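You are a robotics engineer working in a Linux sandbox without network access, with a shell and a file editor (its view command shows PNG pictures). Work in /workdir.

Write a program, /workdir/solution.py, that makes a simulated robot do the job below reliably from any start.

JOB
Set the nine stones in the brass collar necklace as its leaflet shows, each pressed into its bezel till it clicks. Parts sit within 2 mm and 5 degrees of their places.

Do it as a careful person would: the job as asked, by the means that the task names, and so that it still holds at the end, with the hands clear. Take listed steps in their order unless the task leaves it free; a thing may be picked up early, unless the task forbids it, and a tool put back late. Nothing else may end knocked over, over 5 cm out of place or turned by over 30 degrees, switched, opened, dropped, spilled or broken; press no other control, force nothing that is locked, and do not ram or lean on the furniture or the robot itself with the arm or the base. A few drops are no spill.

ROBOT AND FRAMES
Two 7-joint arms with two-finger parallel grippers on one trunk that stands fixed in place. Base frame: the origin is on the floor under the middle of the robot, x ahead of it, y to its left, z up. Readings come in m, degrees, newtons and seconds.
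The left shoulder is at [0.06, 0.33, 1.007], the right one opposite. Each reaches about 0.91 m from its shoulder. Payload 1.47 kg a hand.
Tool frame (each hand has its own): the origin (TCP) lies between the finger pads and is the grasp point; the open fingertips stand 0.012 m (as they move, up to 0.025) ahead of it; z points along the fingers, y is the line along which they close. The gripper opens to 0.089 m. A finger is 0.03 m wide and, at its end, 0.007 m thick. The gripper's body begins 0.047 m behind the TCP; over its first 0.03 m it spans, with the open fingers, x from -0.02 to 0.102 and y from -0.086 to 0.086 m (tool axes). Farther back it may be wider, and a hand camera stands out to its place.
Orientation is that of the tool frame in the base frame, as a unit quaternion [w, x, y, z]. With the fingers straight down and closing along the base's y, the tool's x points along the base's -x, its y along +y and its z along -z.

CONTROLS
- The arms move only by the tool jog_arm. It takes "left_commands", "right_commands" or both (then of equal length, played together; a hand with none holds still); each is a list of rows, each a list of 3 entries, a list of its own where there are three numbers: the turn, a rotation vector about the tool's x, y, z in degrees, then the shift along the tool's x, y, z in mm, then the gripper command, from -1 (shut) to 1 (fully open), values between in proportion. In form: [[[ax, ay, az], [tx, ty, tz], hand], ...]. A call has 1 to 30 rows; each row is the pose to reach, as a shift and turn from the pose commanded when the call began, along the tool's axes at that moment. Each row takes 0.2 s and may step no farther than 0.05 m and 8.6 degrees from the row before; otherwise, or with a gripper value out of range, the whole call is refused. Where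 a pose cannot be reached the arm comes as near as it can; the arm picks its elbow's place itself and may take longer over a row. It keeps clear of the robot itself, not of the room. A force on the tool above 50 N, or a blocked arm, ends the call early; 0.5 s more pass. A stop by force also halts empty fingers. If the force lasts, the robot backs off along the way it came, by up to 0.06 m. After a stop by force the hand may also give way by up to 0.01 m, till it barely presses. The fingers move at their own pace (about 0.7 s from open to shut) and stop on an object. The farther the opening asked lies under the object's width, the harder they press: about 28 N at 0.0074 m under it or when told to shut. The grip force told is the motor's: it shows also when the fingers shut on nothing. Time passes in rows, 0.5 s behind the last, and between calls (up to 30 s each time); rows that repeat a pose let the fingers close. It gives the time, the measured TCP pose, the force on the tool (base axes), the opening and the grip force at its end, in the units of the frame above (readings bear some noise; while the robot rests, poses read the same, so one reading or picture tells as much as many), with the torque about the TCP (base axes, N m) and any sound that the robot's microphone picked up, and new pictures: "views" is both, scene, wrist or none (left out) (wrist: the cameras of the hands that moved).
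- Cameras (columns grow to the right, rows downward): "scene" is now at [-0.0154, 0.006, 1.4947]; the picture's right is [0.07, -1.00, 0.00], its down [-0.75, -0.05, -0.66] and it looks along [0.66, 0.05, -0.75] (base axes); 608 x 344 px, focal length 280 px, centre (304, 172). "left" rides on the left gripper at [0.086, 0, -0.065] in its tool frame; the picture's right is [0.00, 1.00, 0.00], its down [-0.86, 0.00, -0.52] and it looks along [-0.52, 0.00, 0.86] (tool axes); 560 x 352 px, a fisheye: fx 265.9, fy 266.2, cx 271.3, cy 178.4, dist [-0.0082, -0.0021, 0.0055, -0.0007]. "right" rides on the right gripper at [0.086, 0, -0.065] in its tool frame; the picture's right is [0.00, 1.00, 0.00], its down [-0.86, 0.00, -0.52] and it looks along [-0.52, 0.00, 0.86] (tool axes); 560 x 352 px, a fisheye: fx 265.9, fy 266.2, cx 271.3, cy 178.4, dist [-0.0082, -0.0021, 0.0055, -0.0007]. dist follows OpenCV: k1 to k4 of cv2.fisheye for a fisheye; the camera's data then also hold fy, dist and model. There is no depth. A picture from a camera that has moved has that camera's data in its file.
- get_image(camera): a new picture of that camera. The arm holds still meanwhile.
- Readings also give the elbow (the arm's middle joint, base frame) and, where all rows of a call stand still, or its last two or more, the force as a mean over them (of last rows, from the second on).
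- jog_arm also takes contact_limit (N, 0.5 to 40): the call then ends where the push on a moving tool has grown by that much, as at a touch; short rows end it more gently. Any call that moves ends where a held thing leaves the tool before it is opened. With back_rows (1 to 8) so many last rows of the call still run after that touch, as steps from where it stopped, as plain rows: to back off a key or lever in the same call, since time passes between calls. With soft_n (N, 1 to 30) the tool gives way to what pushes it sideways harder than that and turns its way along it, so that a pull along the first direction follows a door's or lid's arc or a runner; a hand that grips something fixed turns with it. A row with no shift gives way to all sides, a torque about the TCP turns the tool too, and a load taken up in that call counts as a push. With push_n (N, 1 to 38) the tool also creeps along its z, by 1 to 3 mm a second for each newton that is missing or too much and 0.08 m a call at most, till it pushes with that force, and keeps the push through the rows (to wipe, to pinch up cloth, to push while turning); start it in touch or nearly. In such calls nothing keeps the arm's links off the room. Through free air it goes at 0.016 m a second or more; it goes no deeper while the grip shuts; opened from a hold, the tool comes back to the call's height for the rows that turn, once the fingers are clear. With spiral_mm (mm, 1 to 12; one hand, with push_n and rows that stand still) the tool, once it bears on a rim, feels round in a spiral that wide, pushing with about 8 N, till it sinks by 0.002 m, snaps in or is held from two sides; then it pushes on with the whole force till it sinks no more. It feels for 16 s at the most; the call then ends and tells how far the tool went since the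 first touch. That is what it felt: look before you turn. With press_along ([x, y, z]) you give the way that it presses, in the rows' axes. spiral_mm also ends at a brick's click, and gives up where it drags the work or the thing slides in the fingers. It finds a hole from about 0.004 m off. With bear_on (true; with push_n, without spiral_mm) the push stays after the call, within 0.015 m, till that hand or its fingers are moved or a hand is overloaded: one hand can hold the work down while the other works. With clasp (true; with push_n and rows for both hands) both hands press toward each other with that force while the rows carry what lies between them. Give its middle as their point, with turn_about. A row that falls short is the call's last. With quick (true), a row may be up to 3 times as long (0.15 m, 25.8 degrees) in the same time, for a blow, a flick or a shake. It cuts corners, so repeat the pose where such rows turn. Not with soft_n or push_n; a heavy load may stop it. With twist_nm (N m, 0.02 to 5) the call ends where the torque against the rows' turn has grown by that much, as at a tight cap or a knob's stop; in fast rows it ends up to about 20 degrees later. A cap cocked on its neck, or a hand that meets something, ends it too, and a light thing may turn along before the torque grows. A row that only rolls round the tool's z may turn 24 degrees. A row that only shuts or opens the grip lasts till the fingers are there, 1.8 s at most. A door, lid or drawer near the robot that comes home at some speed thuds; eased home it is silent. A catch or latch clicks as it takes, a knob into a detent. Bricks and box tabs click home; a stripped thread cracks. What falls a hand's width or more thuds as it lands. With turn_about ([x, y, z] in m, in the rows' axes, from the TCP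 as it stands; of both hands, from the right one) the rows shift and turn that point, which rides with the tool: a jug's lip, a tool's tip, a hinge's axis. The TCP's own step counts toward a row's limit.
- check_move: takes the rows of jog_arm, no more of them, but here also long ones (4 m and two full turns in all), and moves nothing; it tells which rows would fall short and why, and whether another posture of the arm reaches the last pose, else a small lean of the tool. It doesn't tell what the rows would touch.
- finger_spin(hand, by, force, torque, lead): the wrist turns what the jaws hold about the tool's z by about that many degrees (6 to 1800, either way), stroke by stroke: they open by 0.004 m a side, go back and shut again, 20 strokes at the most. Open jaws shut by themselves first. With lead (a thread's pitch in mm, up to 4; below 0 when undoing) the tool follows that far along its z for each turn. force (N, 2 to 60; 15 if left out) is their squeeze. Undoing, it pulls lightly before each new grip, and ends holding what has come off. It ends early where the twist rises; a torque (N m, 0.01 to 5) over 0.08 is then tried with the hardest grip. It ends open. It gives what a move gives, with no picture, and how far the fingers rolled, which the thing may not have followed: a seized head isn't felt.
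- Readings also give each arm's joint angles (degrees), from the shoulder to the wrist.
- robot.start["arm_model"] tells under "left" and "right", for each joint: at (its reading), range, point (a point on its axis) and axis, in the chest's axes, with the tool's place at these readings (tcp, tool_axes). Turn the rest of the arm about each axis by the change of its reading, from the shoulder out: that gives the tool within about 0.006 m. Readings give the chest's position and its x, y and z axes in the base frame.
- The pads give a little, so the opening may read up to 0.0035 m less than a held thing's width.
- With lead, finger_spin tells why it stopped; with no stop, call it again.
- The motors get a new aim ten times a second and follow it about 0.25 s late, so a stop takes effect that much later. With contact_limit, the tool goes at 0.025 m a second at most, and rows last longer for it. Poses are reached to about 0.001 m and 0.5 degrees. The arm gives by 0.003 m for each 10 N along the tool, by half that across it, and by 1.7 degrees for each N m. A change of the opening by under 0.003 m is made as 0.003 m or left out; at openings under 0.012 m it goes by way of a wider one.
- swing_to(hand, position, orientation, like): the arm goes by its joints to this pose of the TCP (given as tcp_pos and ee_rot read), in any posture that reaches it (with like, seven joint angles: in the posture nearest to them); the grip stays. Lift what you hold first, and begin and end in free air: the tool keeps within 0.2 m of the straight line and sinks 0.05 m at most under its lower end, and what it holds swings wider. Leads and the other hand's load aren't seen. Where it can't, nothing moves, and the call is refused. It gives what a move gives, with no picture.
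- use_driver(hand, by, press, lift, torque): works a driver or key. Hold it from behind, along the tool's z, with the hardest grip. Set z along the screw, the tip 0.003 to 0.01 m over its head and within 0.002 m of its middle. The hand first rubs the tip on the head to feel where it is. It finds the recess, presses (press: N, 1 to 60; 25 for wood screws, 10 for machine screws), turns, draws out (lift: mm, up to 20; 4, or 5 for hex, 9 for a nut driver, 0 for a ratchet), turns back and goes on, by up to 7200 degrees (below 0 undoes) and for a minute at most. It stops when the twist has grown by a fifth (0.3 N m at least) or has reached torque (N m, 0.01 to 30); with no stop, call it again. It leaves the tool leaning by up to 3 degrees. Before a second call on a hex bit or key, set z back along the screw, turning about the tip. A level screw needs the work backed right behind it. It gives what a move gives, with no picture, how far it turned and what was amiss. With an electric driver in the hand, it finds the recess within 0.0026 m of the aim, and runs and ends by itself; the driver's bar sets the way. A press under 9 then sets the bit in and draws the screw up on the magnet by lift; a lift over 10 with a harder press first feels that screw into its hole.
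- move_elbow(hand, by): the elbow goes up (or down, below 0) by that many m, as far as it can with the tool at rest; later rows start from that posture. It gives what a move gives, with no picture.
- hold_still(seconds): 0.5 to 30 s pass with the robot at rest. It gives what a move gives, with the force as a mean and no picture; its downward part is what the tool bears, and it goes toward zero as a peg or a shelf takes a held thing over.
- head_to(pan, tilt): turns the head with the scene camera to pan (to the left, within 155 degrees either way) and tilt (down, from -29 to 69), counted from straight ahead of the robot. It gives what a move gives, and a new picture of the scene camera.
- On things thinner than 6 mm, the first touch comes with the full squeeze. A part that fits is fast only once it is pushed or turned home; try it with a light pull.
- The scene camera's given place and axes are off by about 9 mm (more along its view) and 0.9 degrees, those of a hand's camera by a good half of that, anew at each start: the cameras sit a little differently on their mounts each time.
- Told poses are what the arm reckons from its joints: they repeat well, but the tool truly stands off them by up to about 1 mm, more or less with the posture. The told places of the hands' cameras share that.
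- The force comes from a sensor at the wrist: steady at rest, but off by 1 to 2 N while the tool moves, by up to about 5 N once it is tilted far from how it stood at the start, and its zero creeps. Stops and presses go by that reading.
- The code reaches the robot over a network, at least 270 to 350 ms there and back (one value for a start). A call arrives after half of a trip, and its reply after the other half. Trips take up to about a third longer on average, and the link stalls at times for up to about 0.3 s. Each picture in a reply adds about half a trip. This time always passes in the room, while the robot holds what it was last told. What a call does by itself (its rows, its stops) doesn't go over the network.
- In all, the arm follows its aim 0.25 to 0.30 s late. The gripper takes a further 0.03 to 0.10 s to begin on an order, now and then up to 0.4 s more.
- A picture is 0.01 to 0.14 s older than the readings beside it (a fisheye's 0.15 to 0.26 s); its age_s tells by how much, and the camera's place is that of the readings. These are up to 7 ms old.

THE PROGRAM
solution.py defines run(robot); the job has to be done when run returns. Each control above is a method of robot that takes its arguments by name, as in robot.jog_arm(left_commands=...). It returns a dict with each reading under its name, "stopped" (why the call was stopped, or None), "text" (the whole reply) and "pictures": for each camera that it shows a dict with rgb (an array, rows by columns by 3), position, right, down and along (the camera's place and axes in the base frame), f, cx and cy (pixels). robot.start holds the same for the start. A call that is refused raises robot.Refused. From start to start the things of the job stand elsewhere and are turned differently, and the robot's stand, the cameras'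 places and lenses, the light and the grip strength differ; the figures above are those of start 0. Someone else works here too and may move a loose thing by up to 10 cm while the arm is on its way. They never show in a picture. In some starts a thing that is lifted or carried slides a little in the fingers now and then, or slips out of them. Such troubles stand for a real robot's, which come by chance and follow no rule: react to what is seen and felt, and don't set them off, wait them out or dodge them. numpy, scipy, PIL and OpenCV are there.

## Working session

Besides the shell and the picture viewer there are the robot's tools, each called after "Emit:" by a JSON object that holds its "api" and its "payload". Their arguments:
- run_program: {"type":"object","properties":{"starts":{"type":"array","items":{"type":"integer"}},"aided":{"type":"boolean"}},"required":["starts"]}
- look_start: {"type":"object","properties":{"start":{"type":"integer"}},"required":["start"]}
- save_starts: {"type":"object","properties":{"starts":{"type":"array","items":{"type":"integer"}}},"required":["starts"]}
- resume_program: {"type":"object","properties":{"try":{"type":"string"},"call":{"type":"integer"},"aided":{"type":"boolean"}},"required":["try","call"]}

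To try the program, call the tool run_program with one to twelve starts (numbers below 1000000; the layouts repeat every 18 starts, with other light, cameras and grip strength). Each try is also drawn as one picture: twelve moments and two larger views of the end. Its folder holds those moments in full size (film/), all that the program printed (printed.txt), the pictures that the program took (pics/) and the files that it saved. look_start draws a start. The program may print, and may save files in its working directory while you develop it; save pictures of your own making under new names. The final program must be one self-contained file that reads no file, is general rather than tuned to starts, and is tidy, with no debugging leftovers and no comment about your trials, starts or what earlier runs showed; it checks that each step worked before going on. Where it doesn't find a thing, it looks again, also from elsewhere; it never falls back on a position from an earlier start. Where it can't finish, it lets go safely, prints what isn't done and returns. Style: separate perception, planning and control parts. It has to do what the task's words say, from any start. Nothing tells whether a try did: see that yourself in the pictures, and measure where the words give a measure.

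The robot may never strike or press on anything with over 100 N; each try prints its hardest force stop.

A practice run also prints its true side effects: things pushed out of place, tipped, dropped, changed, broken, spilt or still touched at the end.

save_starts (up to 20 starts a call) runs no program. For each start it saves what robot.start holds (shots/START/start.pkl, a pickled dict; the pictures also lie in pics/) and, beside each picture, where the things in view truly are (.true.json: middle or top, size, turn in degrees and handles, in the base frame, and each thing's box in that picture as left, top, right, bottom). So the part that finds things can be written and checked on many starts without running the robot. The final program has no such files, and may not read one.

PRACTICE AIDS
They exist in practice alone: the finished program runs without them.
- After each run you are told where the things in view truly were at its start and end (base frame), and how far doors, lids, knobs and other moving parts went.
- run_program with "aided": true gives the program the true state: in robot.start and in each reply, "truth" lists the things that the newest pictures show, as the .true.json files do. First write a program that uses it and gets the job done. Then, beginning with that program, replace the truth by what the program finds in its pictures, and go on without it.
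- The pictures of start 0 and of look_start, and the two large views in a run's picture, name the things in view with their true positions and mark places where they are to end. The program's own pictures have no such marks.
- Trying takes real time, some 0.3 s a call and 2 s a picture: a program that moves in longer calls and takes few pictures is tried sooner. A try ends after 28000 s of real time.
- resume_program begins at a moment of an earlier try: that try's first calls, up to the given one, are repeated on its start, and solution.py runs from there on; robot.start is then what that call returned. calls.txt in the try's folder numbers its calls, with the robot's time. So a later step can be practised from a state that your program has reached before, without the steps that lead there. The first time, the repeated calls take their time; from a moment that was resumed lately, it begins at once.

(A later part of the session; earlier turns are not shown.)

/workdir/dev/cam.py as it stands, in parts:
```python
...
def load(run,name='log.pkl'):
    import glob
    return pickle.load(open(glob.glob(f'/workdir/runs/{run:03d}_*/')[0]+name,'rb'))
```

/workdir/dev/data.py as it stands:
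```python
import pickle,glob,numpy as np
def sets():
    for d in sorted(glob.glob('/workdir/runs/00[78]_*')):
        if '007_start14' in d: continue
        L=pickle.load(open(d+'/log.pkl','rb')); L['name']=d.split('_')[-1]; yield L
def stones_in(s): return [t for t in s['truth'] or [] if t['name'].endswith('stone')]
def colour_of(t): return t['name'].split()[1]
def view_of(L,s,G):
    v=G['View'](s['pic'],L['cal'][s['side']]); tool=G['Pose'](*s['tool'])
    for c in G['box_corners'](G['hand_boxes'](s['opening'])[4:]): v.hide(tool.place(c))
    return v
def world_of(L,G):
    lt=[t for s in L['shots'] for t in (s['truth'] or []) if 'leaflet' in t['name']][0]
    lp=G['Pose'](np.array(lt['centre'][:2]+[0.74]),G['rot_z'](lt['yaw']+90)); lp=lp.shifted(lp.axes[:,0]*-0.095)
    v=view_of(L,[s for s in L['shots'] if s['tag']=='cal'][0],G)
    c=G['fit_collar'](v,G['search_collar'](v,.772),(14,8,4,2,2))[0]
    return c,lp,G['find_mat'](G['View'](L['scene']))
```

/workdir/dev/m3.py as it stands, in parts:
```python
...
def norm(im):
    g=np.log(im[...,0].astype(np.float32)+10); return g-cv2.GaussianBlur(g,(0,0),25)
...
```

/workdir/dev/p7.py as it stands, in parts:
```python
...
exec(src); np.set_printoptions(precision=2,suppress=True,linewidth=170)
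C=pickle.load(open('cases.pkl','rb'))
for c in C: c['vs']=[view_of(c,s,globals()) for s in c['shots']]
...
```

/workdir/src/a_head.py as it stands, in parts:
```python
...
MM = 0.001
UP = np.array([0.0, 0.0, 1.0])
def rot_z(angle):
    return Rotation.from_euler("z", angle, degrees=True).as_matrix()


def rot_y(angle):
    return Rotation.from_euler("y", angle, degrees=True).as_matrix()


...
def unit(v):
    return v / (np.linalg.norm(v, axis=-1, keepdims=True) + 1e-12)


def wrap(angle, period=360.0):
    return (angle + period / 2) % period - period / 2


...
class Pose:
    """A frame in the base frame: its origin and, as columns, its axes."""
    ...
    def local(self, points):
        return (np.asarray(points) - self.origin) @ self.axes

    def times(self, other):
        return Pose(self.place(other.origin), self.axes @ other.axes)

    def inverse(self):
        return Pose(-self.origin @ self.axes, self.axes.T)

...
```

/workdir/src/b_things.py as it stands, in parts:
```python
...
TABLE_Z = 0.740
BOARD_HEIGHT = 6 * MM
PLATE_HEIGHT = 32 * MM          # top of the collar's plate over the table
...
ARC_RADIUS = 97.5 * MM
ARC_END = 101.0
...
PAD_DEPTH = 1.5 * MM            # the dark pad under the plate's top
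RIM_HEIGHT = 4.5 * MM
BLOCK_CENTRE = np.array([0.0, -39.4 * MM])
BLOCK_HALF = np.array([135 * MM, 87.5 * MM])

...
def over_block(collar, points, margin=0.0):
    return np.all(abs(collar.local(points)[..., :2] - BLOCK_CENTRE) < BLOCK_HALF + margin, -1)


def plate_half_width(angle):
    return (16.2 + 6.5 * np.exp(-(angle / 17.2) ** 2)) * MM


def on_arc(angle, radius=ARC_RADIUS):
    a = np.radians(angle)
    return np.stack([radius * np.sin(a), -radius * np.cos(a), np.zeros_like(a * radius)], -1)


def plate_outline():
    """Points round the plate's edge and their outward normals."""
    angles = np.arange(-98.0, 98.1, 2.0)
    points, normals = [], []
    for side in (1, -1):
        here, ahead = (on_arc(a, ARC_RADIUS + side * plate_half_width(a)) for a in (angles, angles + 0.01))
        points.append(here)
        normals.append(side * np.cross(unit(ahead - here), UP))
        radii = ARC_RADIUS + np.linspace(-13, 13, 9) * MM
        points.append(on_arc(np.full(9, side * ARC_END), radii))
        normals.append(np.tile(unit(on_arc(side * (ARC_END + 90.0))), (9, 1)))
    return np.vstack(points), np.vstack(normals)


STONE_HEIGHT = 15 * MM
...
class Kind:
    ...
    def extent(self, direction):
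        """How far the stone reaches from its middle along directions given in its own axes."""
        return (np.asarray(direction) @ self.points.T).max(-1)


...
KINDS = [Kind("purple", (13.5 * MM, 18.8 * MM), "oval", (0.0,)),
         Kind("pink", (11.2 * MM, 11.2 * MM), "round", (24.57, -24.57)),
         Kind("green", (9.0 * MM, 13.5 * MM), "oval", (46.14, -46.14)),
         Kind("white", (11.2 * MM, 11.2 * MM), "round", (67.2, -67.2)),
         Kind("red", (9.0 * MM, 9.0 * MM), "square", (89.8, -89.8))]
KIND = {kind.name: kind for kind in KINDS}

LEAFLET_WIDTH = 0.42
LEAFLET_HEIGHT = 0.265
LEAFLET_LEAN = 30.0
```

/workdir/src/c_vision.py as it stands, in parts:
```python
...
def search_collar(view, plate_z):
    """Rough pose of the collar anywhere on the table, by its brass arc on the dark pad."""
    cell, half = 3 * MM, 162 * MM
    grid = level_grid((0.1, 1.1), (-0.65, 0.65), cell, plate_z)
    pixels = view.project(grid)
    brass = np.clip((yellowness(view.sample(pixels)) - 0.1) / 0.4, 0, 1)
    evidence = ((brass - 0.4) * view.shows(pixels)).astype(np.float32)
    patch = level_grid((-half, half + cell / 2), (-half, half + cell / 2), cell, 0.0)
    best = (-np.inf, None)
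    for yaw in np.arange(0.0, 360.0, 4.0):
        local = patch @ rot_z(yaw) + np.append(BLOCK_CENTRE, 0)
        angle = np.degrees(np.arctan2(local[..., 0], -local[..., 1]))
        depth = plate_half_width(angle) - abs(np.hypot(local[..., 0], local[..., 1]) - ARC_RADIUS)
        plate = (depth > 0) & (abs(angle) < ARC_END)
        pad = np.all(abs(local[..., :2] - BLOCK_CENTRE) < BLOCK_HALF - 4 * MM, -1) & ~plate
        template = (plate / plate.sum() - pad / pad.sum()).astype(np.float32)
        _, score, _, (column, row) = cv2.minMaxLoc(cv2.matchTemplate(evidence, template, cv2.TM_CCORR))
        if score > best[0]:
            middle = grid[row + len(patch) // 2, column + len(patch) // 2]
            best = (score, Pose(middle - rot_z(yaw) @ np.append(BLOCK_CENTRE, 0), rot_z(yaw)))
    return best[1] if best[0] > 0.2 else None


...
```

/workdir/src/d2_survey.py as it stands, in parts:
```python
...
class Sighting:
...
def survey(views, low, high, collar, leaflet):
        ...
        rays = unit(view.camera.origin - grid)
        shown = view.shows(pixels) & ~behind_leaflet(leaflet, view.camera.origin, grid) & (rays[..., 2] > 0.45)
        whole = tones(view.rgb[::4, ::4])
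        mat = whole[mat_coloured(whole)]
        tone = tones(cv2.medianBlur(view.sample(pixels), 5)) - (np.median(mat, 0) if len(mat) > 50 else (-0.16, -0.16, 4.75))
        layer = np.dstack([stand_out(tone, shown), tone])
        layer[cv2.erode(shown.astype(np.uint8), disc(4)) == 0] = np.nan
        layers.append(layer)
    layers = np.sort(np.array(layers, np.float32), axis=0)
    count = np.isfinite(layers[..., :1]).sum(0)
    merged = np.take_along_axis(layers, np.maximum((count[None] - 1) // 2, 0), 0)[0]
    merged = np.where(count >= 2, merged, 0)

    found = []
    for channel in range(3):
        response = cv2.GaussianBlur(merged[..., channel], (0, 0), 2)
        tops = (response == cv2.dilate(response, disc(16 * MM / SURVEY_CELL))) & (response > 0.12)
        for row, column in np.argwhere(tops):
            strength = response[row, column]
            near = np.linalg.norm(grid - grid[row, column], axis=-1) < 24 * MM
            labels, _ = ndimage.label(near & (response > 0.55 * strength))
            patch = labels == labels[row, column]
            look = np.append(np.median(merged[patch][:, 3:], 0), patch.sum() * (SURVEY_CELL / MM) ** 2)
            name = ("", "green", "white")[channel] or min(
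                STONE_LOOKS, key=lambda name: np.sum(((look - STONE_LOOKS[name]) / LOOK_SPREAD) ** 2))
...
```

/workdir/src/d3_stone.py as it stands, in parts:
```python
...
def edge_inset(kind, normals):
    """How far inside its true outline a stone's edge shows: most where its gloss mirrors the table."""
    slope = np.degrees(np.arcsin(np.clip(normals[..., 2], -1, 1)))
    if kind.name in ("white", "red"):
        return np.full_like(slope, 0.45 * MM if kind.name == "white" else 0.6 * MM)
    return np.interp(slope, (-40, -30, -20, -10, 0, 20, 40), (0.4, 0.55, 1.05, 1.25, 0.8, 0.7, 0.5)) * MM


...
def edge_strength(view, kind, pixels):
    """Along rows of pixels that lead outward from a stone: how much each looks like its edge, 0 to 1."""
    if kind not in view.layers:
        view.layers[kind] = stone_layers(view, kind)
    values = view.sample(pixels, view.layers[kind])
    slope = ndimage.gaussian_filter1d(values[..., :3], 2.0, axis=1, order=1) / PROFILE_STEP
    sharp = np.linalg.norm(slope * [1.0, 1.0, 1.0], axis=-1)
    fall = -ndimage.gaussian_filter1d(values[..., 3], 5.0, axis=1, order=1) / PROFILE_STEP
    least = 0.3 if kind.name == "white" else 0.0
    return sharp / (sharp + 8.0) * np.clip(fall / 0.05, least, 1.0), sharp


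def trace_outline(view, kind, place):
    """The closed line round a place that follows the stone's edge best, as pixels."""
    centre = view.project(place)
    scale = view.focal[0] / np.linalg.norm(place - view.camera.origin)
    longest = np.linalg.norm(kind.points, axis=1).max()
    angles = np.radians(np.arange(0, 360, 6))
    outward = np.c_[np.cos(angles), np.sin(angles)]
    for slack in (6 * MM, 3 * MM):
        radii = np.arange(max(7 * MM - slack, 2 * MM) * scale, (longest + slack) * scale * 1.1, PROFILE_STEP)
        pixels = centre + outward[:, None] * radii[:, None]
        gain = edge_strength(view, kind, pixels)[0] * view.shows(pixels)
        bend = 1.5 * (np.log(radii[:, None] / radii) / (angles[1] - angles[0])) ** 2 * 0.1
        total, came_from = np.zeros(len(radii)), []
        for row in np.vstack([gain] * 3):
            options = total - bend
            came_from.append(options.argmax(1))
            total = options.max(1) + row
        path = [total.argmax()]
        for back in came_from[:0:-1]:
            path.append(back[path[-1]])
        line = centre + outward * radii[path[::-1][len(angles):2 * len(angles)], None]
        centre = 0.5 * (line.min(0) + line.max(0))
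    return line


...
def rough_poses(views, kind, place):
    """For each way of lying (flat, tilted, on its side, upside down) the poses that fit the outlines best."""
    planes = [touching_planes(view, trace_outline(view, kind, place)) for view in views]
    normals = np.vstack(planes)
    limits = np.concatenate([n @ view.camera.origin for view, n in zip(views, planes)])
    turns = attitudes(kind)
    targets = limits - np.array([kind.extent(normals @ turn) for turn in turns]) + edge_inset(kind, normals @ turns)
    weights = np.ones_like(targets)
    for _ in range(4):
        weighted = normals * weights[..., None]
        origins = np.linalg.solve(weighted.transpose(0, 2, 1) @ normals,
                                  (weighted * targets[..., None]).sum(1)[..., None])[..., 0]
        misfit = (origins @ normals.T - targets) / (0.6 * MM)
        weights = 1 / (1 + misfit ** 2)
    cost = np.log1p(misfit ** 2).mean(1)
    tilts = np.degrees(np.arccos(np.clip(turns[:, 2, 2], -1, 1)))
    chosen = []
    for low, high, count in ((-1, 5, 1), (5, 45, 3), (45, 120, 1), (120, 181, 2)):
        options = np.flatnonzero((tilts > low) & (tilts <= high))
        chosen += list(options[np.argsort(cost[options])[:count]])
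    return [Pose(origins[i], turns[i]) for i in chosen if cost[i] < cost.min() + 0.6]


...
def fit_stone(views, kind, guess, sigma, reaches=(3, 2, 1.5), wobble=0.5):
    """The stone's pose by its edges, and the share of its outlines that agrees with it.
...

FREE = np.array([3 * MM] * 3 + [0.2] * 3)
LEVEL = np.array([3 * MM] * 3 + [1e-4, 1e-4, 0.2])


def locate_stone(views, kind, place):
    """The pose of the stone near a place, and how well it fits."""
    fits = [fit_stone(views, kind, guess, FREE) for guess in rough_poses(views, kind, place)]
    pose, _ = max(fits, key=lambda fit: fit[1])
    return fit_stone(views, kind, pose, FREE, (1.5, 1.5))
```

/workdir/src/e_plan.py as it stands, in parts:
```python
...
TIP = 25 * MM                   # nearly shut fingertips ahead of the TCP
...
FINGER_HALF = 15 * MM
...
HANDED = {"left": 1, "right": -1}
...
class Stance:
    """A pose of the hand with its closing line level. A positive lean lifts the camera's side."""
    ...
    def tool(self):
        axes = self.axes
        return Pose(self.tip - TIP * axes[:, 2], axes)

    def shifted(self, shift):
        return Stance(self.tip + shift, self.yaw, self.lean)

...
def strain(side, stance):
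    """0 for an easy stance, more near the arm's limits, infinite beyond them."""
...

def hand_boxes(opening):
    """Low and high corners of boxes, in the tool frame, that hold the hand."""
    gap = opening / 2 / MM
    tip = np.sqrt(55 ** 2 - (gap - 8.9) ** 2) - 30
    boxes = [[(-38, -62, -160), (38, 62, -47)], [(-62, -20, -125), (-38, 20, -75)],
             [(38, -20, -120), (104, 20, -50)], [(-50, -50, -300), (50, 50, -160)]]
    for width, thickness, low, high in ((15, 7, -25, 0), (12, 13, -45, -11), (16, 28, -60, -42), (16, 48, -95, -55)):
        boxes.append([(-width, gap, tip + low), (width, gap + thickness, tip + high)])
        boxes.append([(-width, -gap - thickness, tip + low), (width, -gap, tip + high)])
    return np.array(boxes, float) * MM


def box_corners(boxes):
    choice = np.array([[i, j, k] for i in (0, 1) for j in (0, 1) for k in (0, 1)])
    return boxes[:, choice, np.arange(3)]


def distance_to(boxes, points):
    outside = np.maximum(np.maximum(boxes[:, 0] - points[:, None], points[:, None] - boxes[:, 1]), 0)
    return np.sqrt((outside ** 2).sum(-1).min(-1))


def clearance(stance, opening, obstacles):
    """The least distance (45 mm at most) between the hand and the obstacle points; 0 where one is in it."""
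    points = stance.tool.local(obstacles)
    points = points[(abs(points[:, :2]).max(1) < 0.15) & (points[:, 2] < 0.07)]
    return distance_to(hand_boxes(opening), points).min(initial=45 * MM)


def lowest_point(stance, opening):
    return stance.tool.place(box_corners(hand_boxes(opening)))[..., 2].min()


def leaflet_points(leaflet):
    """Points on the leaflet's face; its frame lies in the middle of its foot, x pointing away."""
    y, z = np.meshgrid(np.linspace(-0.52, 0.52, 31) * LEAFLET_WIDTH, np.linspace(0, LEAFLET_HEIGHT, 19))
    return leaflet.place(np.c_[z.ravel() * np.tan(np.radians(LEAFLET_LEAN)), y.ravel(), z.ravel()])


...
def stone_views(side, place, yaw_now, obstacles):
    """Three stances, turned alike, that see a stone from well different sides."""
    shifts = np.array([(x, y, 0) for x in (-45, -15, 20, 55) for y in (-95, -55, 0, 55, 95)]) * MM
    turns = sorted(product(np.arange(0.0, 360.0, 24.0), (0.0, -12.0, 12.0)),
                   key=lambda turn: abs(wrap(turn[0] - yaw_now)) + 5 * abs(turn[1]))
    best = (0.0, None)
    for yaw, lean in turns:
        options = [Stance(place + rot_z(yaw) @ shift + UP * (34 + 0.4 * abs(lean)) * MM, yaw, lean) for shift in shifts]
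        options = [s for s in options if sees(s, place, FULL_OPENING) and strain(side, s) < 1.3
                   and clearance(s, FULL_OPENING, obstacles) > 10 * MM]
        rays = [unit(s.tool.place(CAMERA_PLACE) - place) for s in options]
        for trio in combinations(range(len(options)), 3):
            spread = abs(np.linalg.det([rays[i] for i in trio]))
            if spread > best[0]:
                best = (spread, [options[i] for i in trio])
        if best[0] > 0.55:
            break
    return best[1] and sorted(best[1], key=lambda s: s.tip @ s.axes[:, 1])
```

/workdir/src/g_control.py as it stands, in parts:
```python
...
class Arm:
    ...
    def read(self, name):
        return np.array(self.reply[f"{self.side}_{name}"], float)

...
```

```bash
cd /workdir && python3 - <<'EOF'
s=open('src/d3_stone.py').read()
s=s.replace('''    if kind.name in ("white", "red"):
        return np.full_like(slope, 0.45 * MM if kind.name == "white" else 0.6 * MM)
    return np.interp(slope, (-40, -30, -20, -10, 0, 20, 40), (0.4, 0.55, 1.05, 1.25, 0.8, 0.7, 0.5)) * MM
''','''    if kind.name in ("white", "red"):
        return np.full_like(slope, 0.2 * MM if kind.name == "white" else 0.3 * MM)
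    return np.interp(slope, (-40, -30, -20, -10, 0, 10, 40), (0.2, 0.4, 1.0, 1.2, 0.5, 0.35, 0.3)) * MM
''').replace("most where its gloss mirrors the table","most where its glossy wall mirrors the table")
s=s.replace("values[..., :3], 2.0, axis=1","values[..., :3], 3.5, axis=1").replace("slope * [1.0, 1.0, 1.0]",'slope * [1.0 if kind.name == "white" else 0.5, 1.0, 1.0]')
s=s.replace("bend = 1.5 * (np.log(radii[:, None] / radii) / (angles[1] - angles[0])) ** 2 * 0.1","bend = 0.15 * (np.log(radii[:, None] / radii) / (angles[1] - angles[0])) ** 2")
s=s[:s.index("FREE = ")]+'''FREE = np.array([3 * MM] * 3 + [0.2] * 3)
LYING_FLAT = np.array([3 * MM, 3 * MM, 0.4 * MM, 1e-4, 1e-4, 0.2])
LEAST_AGREEMENT = 0.45


def locate_stone(views, kind, place, collar):
    """The stone near a place, or None.

    From above, a stone on its dome has nearly the outline of one propped on an edge.
    Only on the open pad, where nothing can prop it, are the two told apart.
    """
    on_pad = on_open_pad(collar, place)
    levels = resting_levels(collar, place)

    def gap(pose):
        return min((Stone(kind, pose).lowest - level for level in levels), key=abs)

    def merit(fit):
        pose, agreement = fit
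        return agreement - 0.04 * min((gap(pose) / MM) ** 2, 4) - 0.2 * (on_pad and 12 < pose.tilt < 50)

    fits = [fit_stone(views, kind, guess, FREE, (3, 2, 1.5, 1.5))
            for guess in rough_poses(views, kind, place) if on_pad or guess.tilt < 120]
    pose, agreement = max(fits, key=merit, default=(None, 0.0))
    if agreement < LEAST_AGREEMENT:
        return None
    if pose.tilt < 9:
        level = Pose(pose.origin, rot_z(pose.yaw))
        if abs(gap(level)) < 1.8 * MM:
            level, level_agreement = fit_stone(views, kind, level.shifted(-gap(level) * UP), LYING_FLAT)
            if level_agreement > agreement - 0.08:
                return Stone(kind, Pose(level.origin, rot_z(level.yaw)), flat=True)
    return Stone(kind, pose)


def check_stone(view, stone):
    """The stone's pose anew from one picture, at its known height and tilt, or None if it is not there."""
    sigma = np.array([2 * MM, 2 * MM, 0.1 * MM, 1e-3, 1e-3, 0.08 if stone.kind.symmetry else 1e-3])
    fits = [fit_stone([view], stone.kind, stone.pose, sigma, reaches, wobble=0.02)
            for reaches in ((3, 2, 1.5), (6, 4, 2, 1.5))]
    pose, agreement = max(fits, key=lambda fit: fit[1])
    return pose if agreement > LEAST_AGREEMENT else None


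'''
s=s.replace('''    return [Pose(origins[i], turns[i]) for i in chosen if cost[i] < cost.min() + 0.6]''','''    return [Pose(origins[i], turns[i]) for i in chosen if cost[i] < cost.min() + 0.7]''')
open('src/d3_stone.py','w').write(s)

s=open('src/d2_survey.py').read()
s=s.replace('''    layers = np.sort(np.array(layers, np.float32), axis=0)
    count = np.isfinite(layers[..., :1]).sum(0)
    merged = np.take_along_axis(layers, np.maximum((count[None] - 1) // 2, 0), 0)[0]
    merged = np.where(count >= 2, merged, 0)
''','''    layers = np.sort(np.array(layers, np.float32), axis=0)
    count = np.isfinite(layers[..., :1]).sum(0)
    rank = np.where(np.arange(6) < 3, count - 2, (count - 1) // 2)      # second best response, middle tone
    merged = np.where(count >= 2, np.take_along_axis(layers, np.maximum(rank, 0)[None], 0)[0], 0)
    merged[on_plate(collar, grid), 2] *= 0.35                           # brass glints white
''').replace("(response > 0.12)","(response > 0.15)")
open('src/d2_survey.py','w').write(s)

s=open('src/b_things.py').read()
s=s.replace('''def plate_outline():''','''def on_plate(collar, points, margin=0.0):
    x, y, _ = np.moveaxis(collar.local(points), -1, 0)
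    angle = np.degrees(np.arctan2(x, -y))
    return (abs(np.hypot(x, y) - ARC_RADIUS) < plate_half_width(angle) + margin) & (abs(angle) < ARC_END + 5)


def on_open_pad(collar, place):
    return bool(over_block(collar, place, -15 * MM) and not on_plate(collar, place, 15 * MM))


def resting_levels(collar, place):
    """The heights of the surfaces that a stone can lie on at this place."""
    if on_open_pad(collar, place):
        return [collar.origin[2] - PAD_DEPTH]
    if over_block(collar, place):
        return [collar.origin[2] + z for z in (-PAD_DEPTH, PROUD, RIM_HEIGHT)]
    return [TABLE_Z, TABLE_Z + BOARD_HEIGHT]


def plate_outline():''')
s=s.replace('''RIM_HEIGHT = 4.5 * MM
''','''RIM_HEIGHT = 4.5 * MM
PROUD = 1 * MM                  # a stone in its bezel stands this much higher till it clicks
''')
s=s.replace('''KIND = {kind.name: kind for kind in KINDS}
''','''KIND = {kind.name: kind for kind in KINDS}


@dataclass
class Stone:
    kind: Kind
    pose: Pose
    flat: bool = False          # it lies on its base, on a level surface

    def reach(self, direction):
        return self.kind.extent(direction @ self.pose.axes)

    def width(self, direction):
        return self.reach(direction) + self.reach(-direction)

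    @property
    def lowest(self):
        return self.pose.origin[2] - self.reach(-UP)


def seat(collar, angle):
    """The pose of a stone that is set in the bezel at this angle."""
    return Pose(collar.place(on_arc(angle) + UP * STONE_HEIGHT / 2), rot_z(collar.yaw))

''')
open('src/b_things.py','w').write(s)
s=open('src/c_vision.py').read()
s=s.replace("middle - rot_z(yaw)","middle - rot_z(yaw)")
open('src/c_vision.py','w').write(s)
s=open('src/e_plan.py').read()
s=s.replace('''    tip = np.sqrt(55 ** 2 - (gap - 8.9) ** 2) - 30
''','''    tip = finger_reach(opening) / MM
''').replace('''def hand_boxes(opening):''','''def finger_reach(opening):
    """How far the fingertips, which swing on links, stand ahead of the TCP."""
    return np.sqrt((55 * MM) ** 2 - (opening / 2 - 8.9 * MM) ** 2) - 30 * MM


def hand_boxes(opening):''')
s=s.replace('''Stance(place + rot_z(yaw) @ shift + UP * (34 + 0.4 * abs(lean)) * MM, yaw, lean) for shift in shifts]''','''Stance(above + rot_z(yaw) @ shift + UP * 0.4 * abs(lean) * MM, yaw, lean) for shift in shifts]''')
s=s.replace('''    best = (0.0, None)
    for yaw, lean in turns:''','''    above = np.append(place[:2], max(place[2] + 34 * MM, TABLE_Z + PLATE_HEIGHT + STONE_HEIGHT + 5 * MM))
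    best = (0.0, None)
    for yaw, lean in turns:''')
open('src/e_plan.py','w').write(s)
EOF
cat > src/f_grasp.py <<'EOF'
# ---------------------------------------------------------------------------- grips

GRIP_HEIGHT = 4.8 * MM          # lower edge of the fingers over a flat stone's base: clear of the rim
CORNER = 5 * MM                 # leaning fingers hold a stone this near to their low corner
PLAY = 10 * MM                  # the fingers come down this much wider than the stone
RELEASE_PLAY = 5 * MM
LEVEL_LEANS = (0, 6, -6, 12, -12, 18, -18, 24, -24, 30)
ALL_LEANS = np.arange(-24, 55, 6)
PAD_SPOTS = np.array([(0, -25, 0), (35, -10, 0), (-35, -10, 0), (0, 15, 0)]) * MM


@dataclass
class Carry:
    """How a hand takes a stone, and at what lean it puts it down: in a bezel, or else on the pad."""
    cost: float
    side: str
    pick: Stance
    put: Stance
    into_bezel: bool


def block_points(collar):
    x, y = np.meshgrid(np.linspace(-1, 1, 28), np.linspace(-1, 1, 19))
    top = np.c_[np.c_[x.ravel(), y.ravel()] * BLOCK_HALF + BLOCK_CENTRE, np.zeros(x.size)]
    edge = top[np.maximum(abs(x), abs(y)).ravel() == 1]
    return collar.place(np.vstack([top, edge - UP * 10 * MM, edge - UP * 20 * MM]))


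def sighting_points(sighting):
    """Points round a stone whose turn is not known."""
    ring = unit(on_arc(np.arange(0.0, 360.0, 30.0))) * max(sighting.kind.half)
    return sighting.place + np.vstack([ring, 0.7 * ring + UP * 7 * MM, [UP * 9 * MM]])


def without_floor(obstacles, place, floor_z):
    """The obstacles less the bit of surface that the fingers are meant to come down to."""
    near = np.linalg.norm(obstacles[:, :2] - place[:2], axis=1) < 40 * MM
    return obstacles[~(near & (obstacles[:, 2] < floor_z + 3 * MM))]


def awkwardness(side, stance, opening, obstacles):
    """The cost of working in a stance; infinite where it is out of reach or the hand does not fit."""
    cost = max(strain(side, stance), strain(side, stance.shifted(UP * 50 * MM)))
    if not np.isfinite(cost):
        return cost
    body = clearance(stance, opening, obstacles, slice(0, 4))
    fingers = clearance(stance, opening, obstacles, slice(4, None))
    if body < 6 * MM or fingers < 1 * MM:
        return np.inf
    return cost + (max(18 * MM - body, 0) / (7 * MM)) ** 2 + (max(6 * MM - fingers, 0) / (3 * MM)) ** 2


def flat_grip(stone, yaw, lean):
    """The stance that holds a flat stone by its wall."""
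    axes = Stance(stone.pose.origin, yaw, lean).axes
    height = GRIP_HEIGHT + CORNER * abs(np.tan(np.radians(lean))) - STONE_HEIGHT / 2
    return Stance(stone.pose.origin + UP * height + axes[:, 0] * np.sign(lean) * (FINGER_HALF - CORNER)
                  + axes[:, 2] * (TIP - finger_reach(stone.width(axes[:, 1]))), yaw, lean)


def bringing(held, place, yaw, lean):
    """The stance that brings a held stone (its pose in the tool frame) to a place."""
    probe = Stance(np.zeros(3), yaw, lean)
    return probe.shifted(place - probe.tool.place(held.origin))


def setting_stances(kind, held, lean, target):
    """The stances that bring a held, level stone onto its seat, for each way round that it fits."""
    own_yaw = Stance(np.zeros(3), 0.0, lean).tool.times(held).yaw
    return [bringing(held, target.origin, target.yaw - own_yaw + spin, lean)
            for spin in np.arange(0.0, 360.0, kind.symmetry or 15.0)]


def best_setting(side, kind, held, lean, seats, obstacles):
    """Cost, stance and bezel angle of the easiest way to set a held stone. seats: angle to pose."""
    opening = Stone(kind, held).width(np.array([0.0, 1.0, 0.0])) + RELEASE_PLAY
    best = (np.inf, None, None)
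    for angle, target in seats.items():
        nearby = without_floor(obstacles, target.origin, target.origin[2] - STONE_HEIGHT / 2)
        farther = HANDED[side] * (np.mean([pose.origin[1] for pose in seats.values()]) - target.origin[1])
        for stance in setting_stances(kind, held, lean, target):
            cost = 1.5 * (farther > 0) + awkwardness(side, stance, opening, nearby)
            if cost < best[0]:
                best = (cost, stance, angle)
    return best


def plan_setting(side, stone, seats, obstacles):
    """The best carry of a flat stone straight into a bezel, or None."""
    kind = stone.kind
    nearby = without_floor(obstacles, stone.pose.origin, stone.lowest + PAD_DEPTH)
    if kind.cut == "oval":
        ways = [(0.0, (90.0, 270.0)), (4.0, (0.0, 180.0))]          # across its width, or else its length
    else:
        ways = [(0.0, np.arange(0.0, 360.0, kind.symmetry or 15.0))]
    best = None
    for price, turns, lean in sorted(((price + (lean / 12) ** 2, turns, lean) for price, turns in ways
                                      for lean in LEVEL_LEANS), key=lambda way: way[0]):
        if best and price >= best.cost:
            break
        picks = [flat_grip(stone, stone.pose.yaw + turn, lean) for turn in turns]
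        costs = [awkwardness(side, pick, stone.width(pick.axes[:, 1]) + PLAY, nearby) for pick in picks]
        if np.isfinite(min(costs)):
            pick = picks[np.argmin(costs)]
            cost, put, _ = best_setting(side, kind, pick.tool.inverse().times(stone.pose), lean, seats, obstacles)
            if price + min(costs) + cost < (best.cost if best else np.inf):
                best = Carry(price + min(costs) + cost, side, pick, put, True)
    return best


def grip_price(stone, closing):
    """How far closing along this line is from a stable grip on the stone's wall."""
    x, y, z = closing @ stone.pose.axes
    angle = np.arctan2(y, x)
    price = (np.degrees(np.arcsin(abs(z))) / 9) ** 2
    if stone.kind.cut != "round":
        price += 1.5 * np.sin(2 * angle) ** 2
    return price + 0.7 * (stone.kind.cut == "oval") * np.sin(angle) ** 2


def landing_price(before, after):
    """How well a stone comes on by being let go of like this: onto its base, or from its dome onto its side."""
    tilt = after.pose.tilt
    if before.pose.tilt < 50:
        return (tilt / 12) ** 2 if tilt < 32 else np.inf
    if tilt < 40:
        return (tilt / 25) ** 2
    if before.pose.tilt > 120 and 74 < tilt < 98:
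        return 3 + ((tilt - 86) / 10) ** 2 + (after.reach(-UP) - after.kind.half[0]) / MM
    return 40.0 if abs(tilt - before.pose.tilt) < 2 else np.inf


def slanted_grip(stone, turned, yaw, pick_lean, put_lean, floor_z):
    """Price and stance of a grip on the wall that keeps the fingers' corners off the floor at both leans."""
    wall = np.array([0.0, 0.0, 5 * MM - STONE_HEIGHT / 2])
    axes = Stance(wall, yaw, pick_lean).axes
    along = np.linspace(-11, 11, 12) * MM
    depth = np.full(len(along), 4.5 * MM)
    for height, lean in ((stone.pose.place(wall)[2] - floor_z, pick_lean),
                         (turned.pose.place(wall)[2] - turned.lowest, put_lean)):
        sine, cosine = np.sin(np.radians(lean)), np.cos(np.radians(lean))
        depth = np.minimum(depth, (height - FINGER_HALF * abs(sine) - along * sine) / cosine)
    hold = np.minimum(depth + 3 * MM * abs(stone.pose.axes[:, 2] @ axes[:, 2]), FINGER_HALF - abs(along))
    best = np.argmax(hold - 0.02 * abs(along))
    if hold[best] < 2.5 * MM:
        return np.inf, None
    closing = axes[:, 1]
    middle = stone.pose.place(wall)
    middle += closing * ((stone.pose.origin - middle) @ closing + (stone.reach(closing) - stone.reach(-closing)) / 2)
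    tip = middle - axes[:, 0] * along[best] + axes[:, 2] * (depth[best] + TIP - finger_reach(stone.width(closing)))
    return (max(6 * MM - hold[best], 0) / (2 * MM)) ** 2, Stance(tip, yaw, pick_lean)


def best_laying(side, kind, held, lean, spot, collar, obstacles):
    """Cost and stance for laying a held stone on the pad, turned so that it is easy to go on from there."""
    stone = Stone(kind, Stance(spot, 0.0, lean).tool.times(held))
    place = spot + UP * stone.reach(-UP)
    opening = stone.width(np.array([0.0, 1.0, 0.0])) + PLAY
    nearby = without_floor(obstacles, spot, spot[2] + PAD_DEPTH)
    best = (np.inf, None)
    for yaw in np.arange(0.0, 360.0, 15.0):
        stance = bringing(held, place, yaw, lean)
        if stone.pose.tilt > 50:
            cost = min(strain(side, Stance(stance.tip, yaw, -12.0)), 5)
        else:
            cost = (wrap(stone.pose.yaw + yaw - collar.yaw, kind.symmetry) / 60) ** 2 if kind.symmetry else 0.0
        if cost < best[0]:
            best = min(best, (cost + awkwardness(side, stance, opening, nearby), stance), key=lambda option: option[0])
    return best


def plan_relaying(side, stone, spot, collar, obstacles):
    """The best carry onto the pad, which brings the stone nearer to lying flat, or None."""
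    if on_open_pad(collar, stone.pose.origin):
        floor_z = collar.origin[2] - PAD_DEPTH + 1 * MM
    elif over_block(collar, stone.pose.origin):
        floor_z = collar.origin[2] + RIM_HEIGHT + 0.5 * MM
    else:
        floor_z = TABLE_Z + BOARD_HEIGHT + 1.2 * MM
    options = []
    for yaw in stone.pose.yaw + np.arange(0.0, 360.0, 10.0):
        for_grip = grip_price(stone, rot_z(yaw)[:, 1])
        for turn in (0,) if stone.flat else np.arange(-78, 79, 6):
            turned = Stone(stone.kind, Pose(stone.pose.origin, rot_y(turn) @ rot_z(-yaw) @ stone.pose.axes))
            price = for_grip + landing_price(stone, turned)
            options += [(price + (lean / 20) ** 2 + ((lean + turn) / 40) ** 2, yaw, lean, turn, turned)
                        for lean in ALL_LEANS if lean + turn in ALL_LEANS and price < 60]
    nearby = without_floor(obstacles, stone.pose.origin, floor_z)
    best, layings = None, {}
    for price, yaw, lean, turn, turned in sorted(options, key=lambda option: option[0]):
        if best and price >= best.cost:
            break
        extra, pick = (0.0, flat_grip(stone, yaw, lean)) if stone.flat and -24 <= lean <= 30 else \
            slanted_grip(stone, turned, yaw, lean, lean + turn, floor_z)
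        if pick is None or layings.get(lean + turn, (0.0,))[0] == np.inf:
            continue
        price += extra + awkwardness(side, pick, stone.width(pick.axes[:, 1]) + PLAY, nearby)
        if price < (best.cost if best else np.inf):
            held = pick.tool.inverse().times(stone.pose)
            layings[lean + turn] = cost, put = best_laying(side, stone.kind, held, lean + turn, spot, collar, obstacles)
            if price + cost < (best.cost if best else np.inf):
                best = Carry(price + cost, side, pick, put, False)
    return best


def pressing(target, yaw, lean):
    """The stance in which the shut fingertips, or their lowest edge, touch the top of a stone on its seat."""
    top = Stance(target.origin + UP * (STONE_HEIGHT / 2 + PROUD), yaw, lean)
    return top.shifted(top.axes[:, 0] * np.sign(lean) * (FINGER_HALF - 1.5 * MM) + top.axes[:, 2] * (TIP - finger_reach(0.0))
                       + UP * 1.5 * MM * abs(np.sin(np.radians(lean))))


def best_pressing(side, target, yaw_now, obstacles):
    nearby = obstacles[obstacles[:, 2] > target.origin[2] + STONE_HEIGHT]
    best = (np.inf, None)
    for price, turn, lean in sorted(((turn / 120) ** 2 + (lean / 12) ** 2, turn, lean)
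                                    for turn in range(-180, 180, 20) for lean in LEVEL_LEANS):
        if price < best[0]:
            stance = pressing(target, yaw_now + turn, lean)
            best = min(best, (price + awkwardness(side, stance, 0.0, nearby), stance), key=lambda option: option[0])
    return best[1]


EOF
python3 - <<'EOF'
s=open('/workdir/src/e_plan.py').read()
s=s.replace('''def clearance(stance, opening, obstacles):''','''def clearance(stance, opening, obstacles, parts=slice(None)):''')
s=s.replace("distance_to(hand_boxes(opening), points).min","distance_to(hand_boxes(opening)[parts], points).min")
s=s.replace('''def lowest_point(stance, opening):
    return stance.tool.place(box_corners(hand_boxes(opening)))[..., 2].min()


''','')
s=s.rstrip('\n')+'\n\n\n'
open('/workdir/src/e_plan.py','w').write(s)
EOF
cd dev && cat > p9.py <<'EOF'
from sol import *
from data import *
import time
C=pickle.load(open('cases.pkl','rb')); W={L['name']:world_of(L,globals()) for L in sets()}
for i,c in enumerate(C):
    t=c['truth']; kind=KIND[c['kind']]; col,lp,mat=W[c['name']]
    vs=[view_of(c,s,globals()) for s in c['shots']]
    st=locate_stone(vs,kind,c['place'],col)
    if st is None: print(i,'none'); continue
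    if st.flat!=(t['tilt']==0): print(i,c['name'],kind.name,'FLAT?',st.flat,t['tilt'],round(st.pose.tilt))
    obs=np.vstack([leaflet_points(lp),block_points(col)]+[sighting_points(Sighting(KIND[d['kind']],d['place'],1)) for d in C if d['name']==c['name'] and d is not c]
        +[seat(col,a).place(k.points[::4]) for k in KINDS[:KINDS.index(kind)] for a in k.bezel_angles])
    t0=time.time(); p=None
    if st.flat: p=plan_setting(c['side'],st,{a:seat(col,a) for a in kind.bezel_angles},obs)
    if p is None: p=plan_relaying(c['side'],st,col.place(PAD_SPOTS[0]-UP*PAD_DEPTH),col,obs)
    if p is None: print(i,c['name'],kind.name,'NO PLAN'); continue
    if p.cost>2 or p.into_bezel!=st.flat or time.time()-t0>3: print(i,c['name'],c['side'][0],kind.name,t['tilt'],'set' if p.into_bezel else 'relay',round(p.cost,1),'lean',p.pick.lean,p.put.lean,'t',round(time.time()-t0,1))
EOF
python3 p9.py
```

```text
9 start11 l pink 21 relay 2.5 lean 0 -18 t 0.3
16 start11 r red 25 relay 2.2 lean 0 24 t 0.2
19 start12 l purple 23 relay 2.2 lean 0 -24 t 0.2
23 start12 r green 18 relay 2.8 lean 0 -18 t 0.3
26 start14 l red 160 relay 2.7 lean 0 18 t 0.4
33 start14 r pink 0 set 2.2 lean 18 18 t 0.4
40 start16 r green 159 relay 2.3 lean 0 -18 t 0.4
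43 start17 l red 0 set 2.5 lean 18 18 t 0.1
46 start17 l green 25 relay 3.2 lean 0 12 t 0.5
68 start9 l red 23 relay 3.3 lean 0 -24 t 0.3
```

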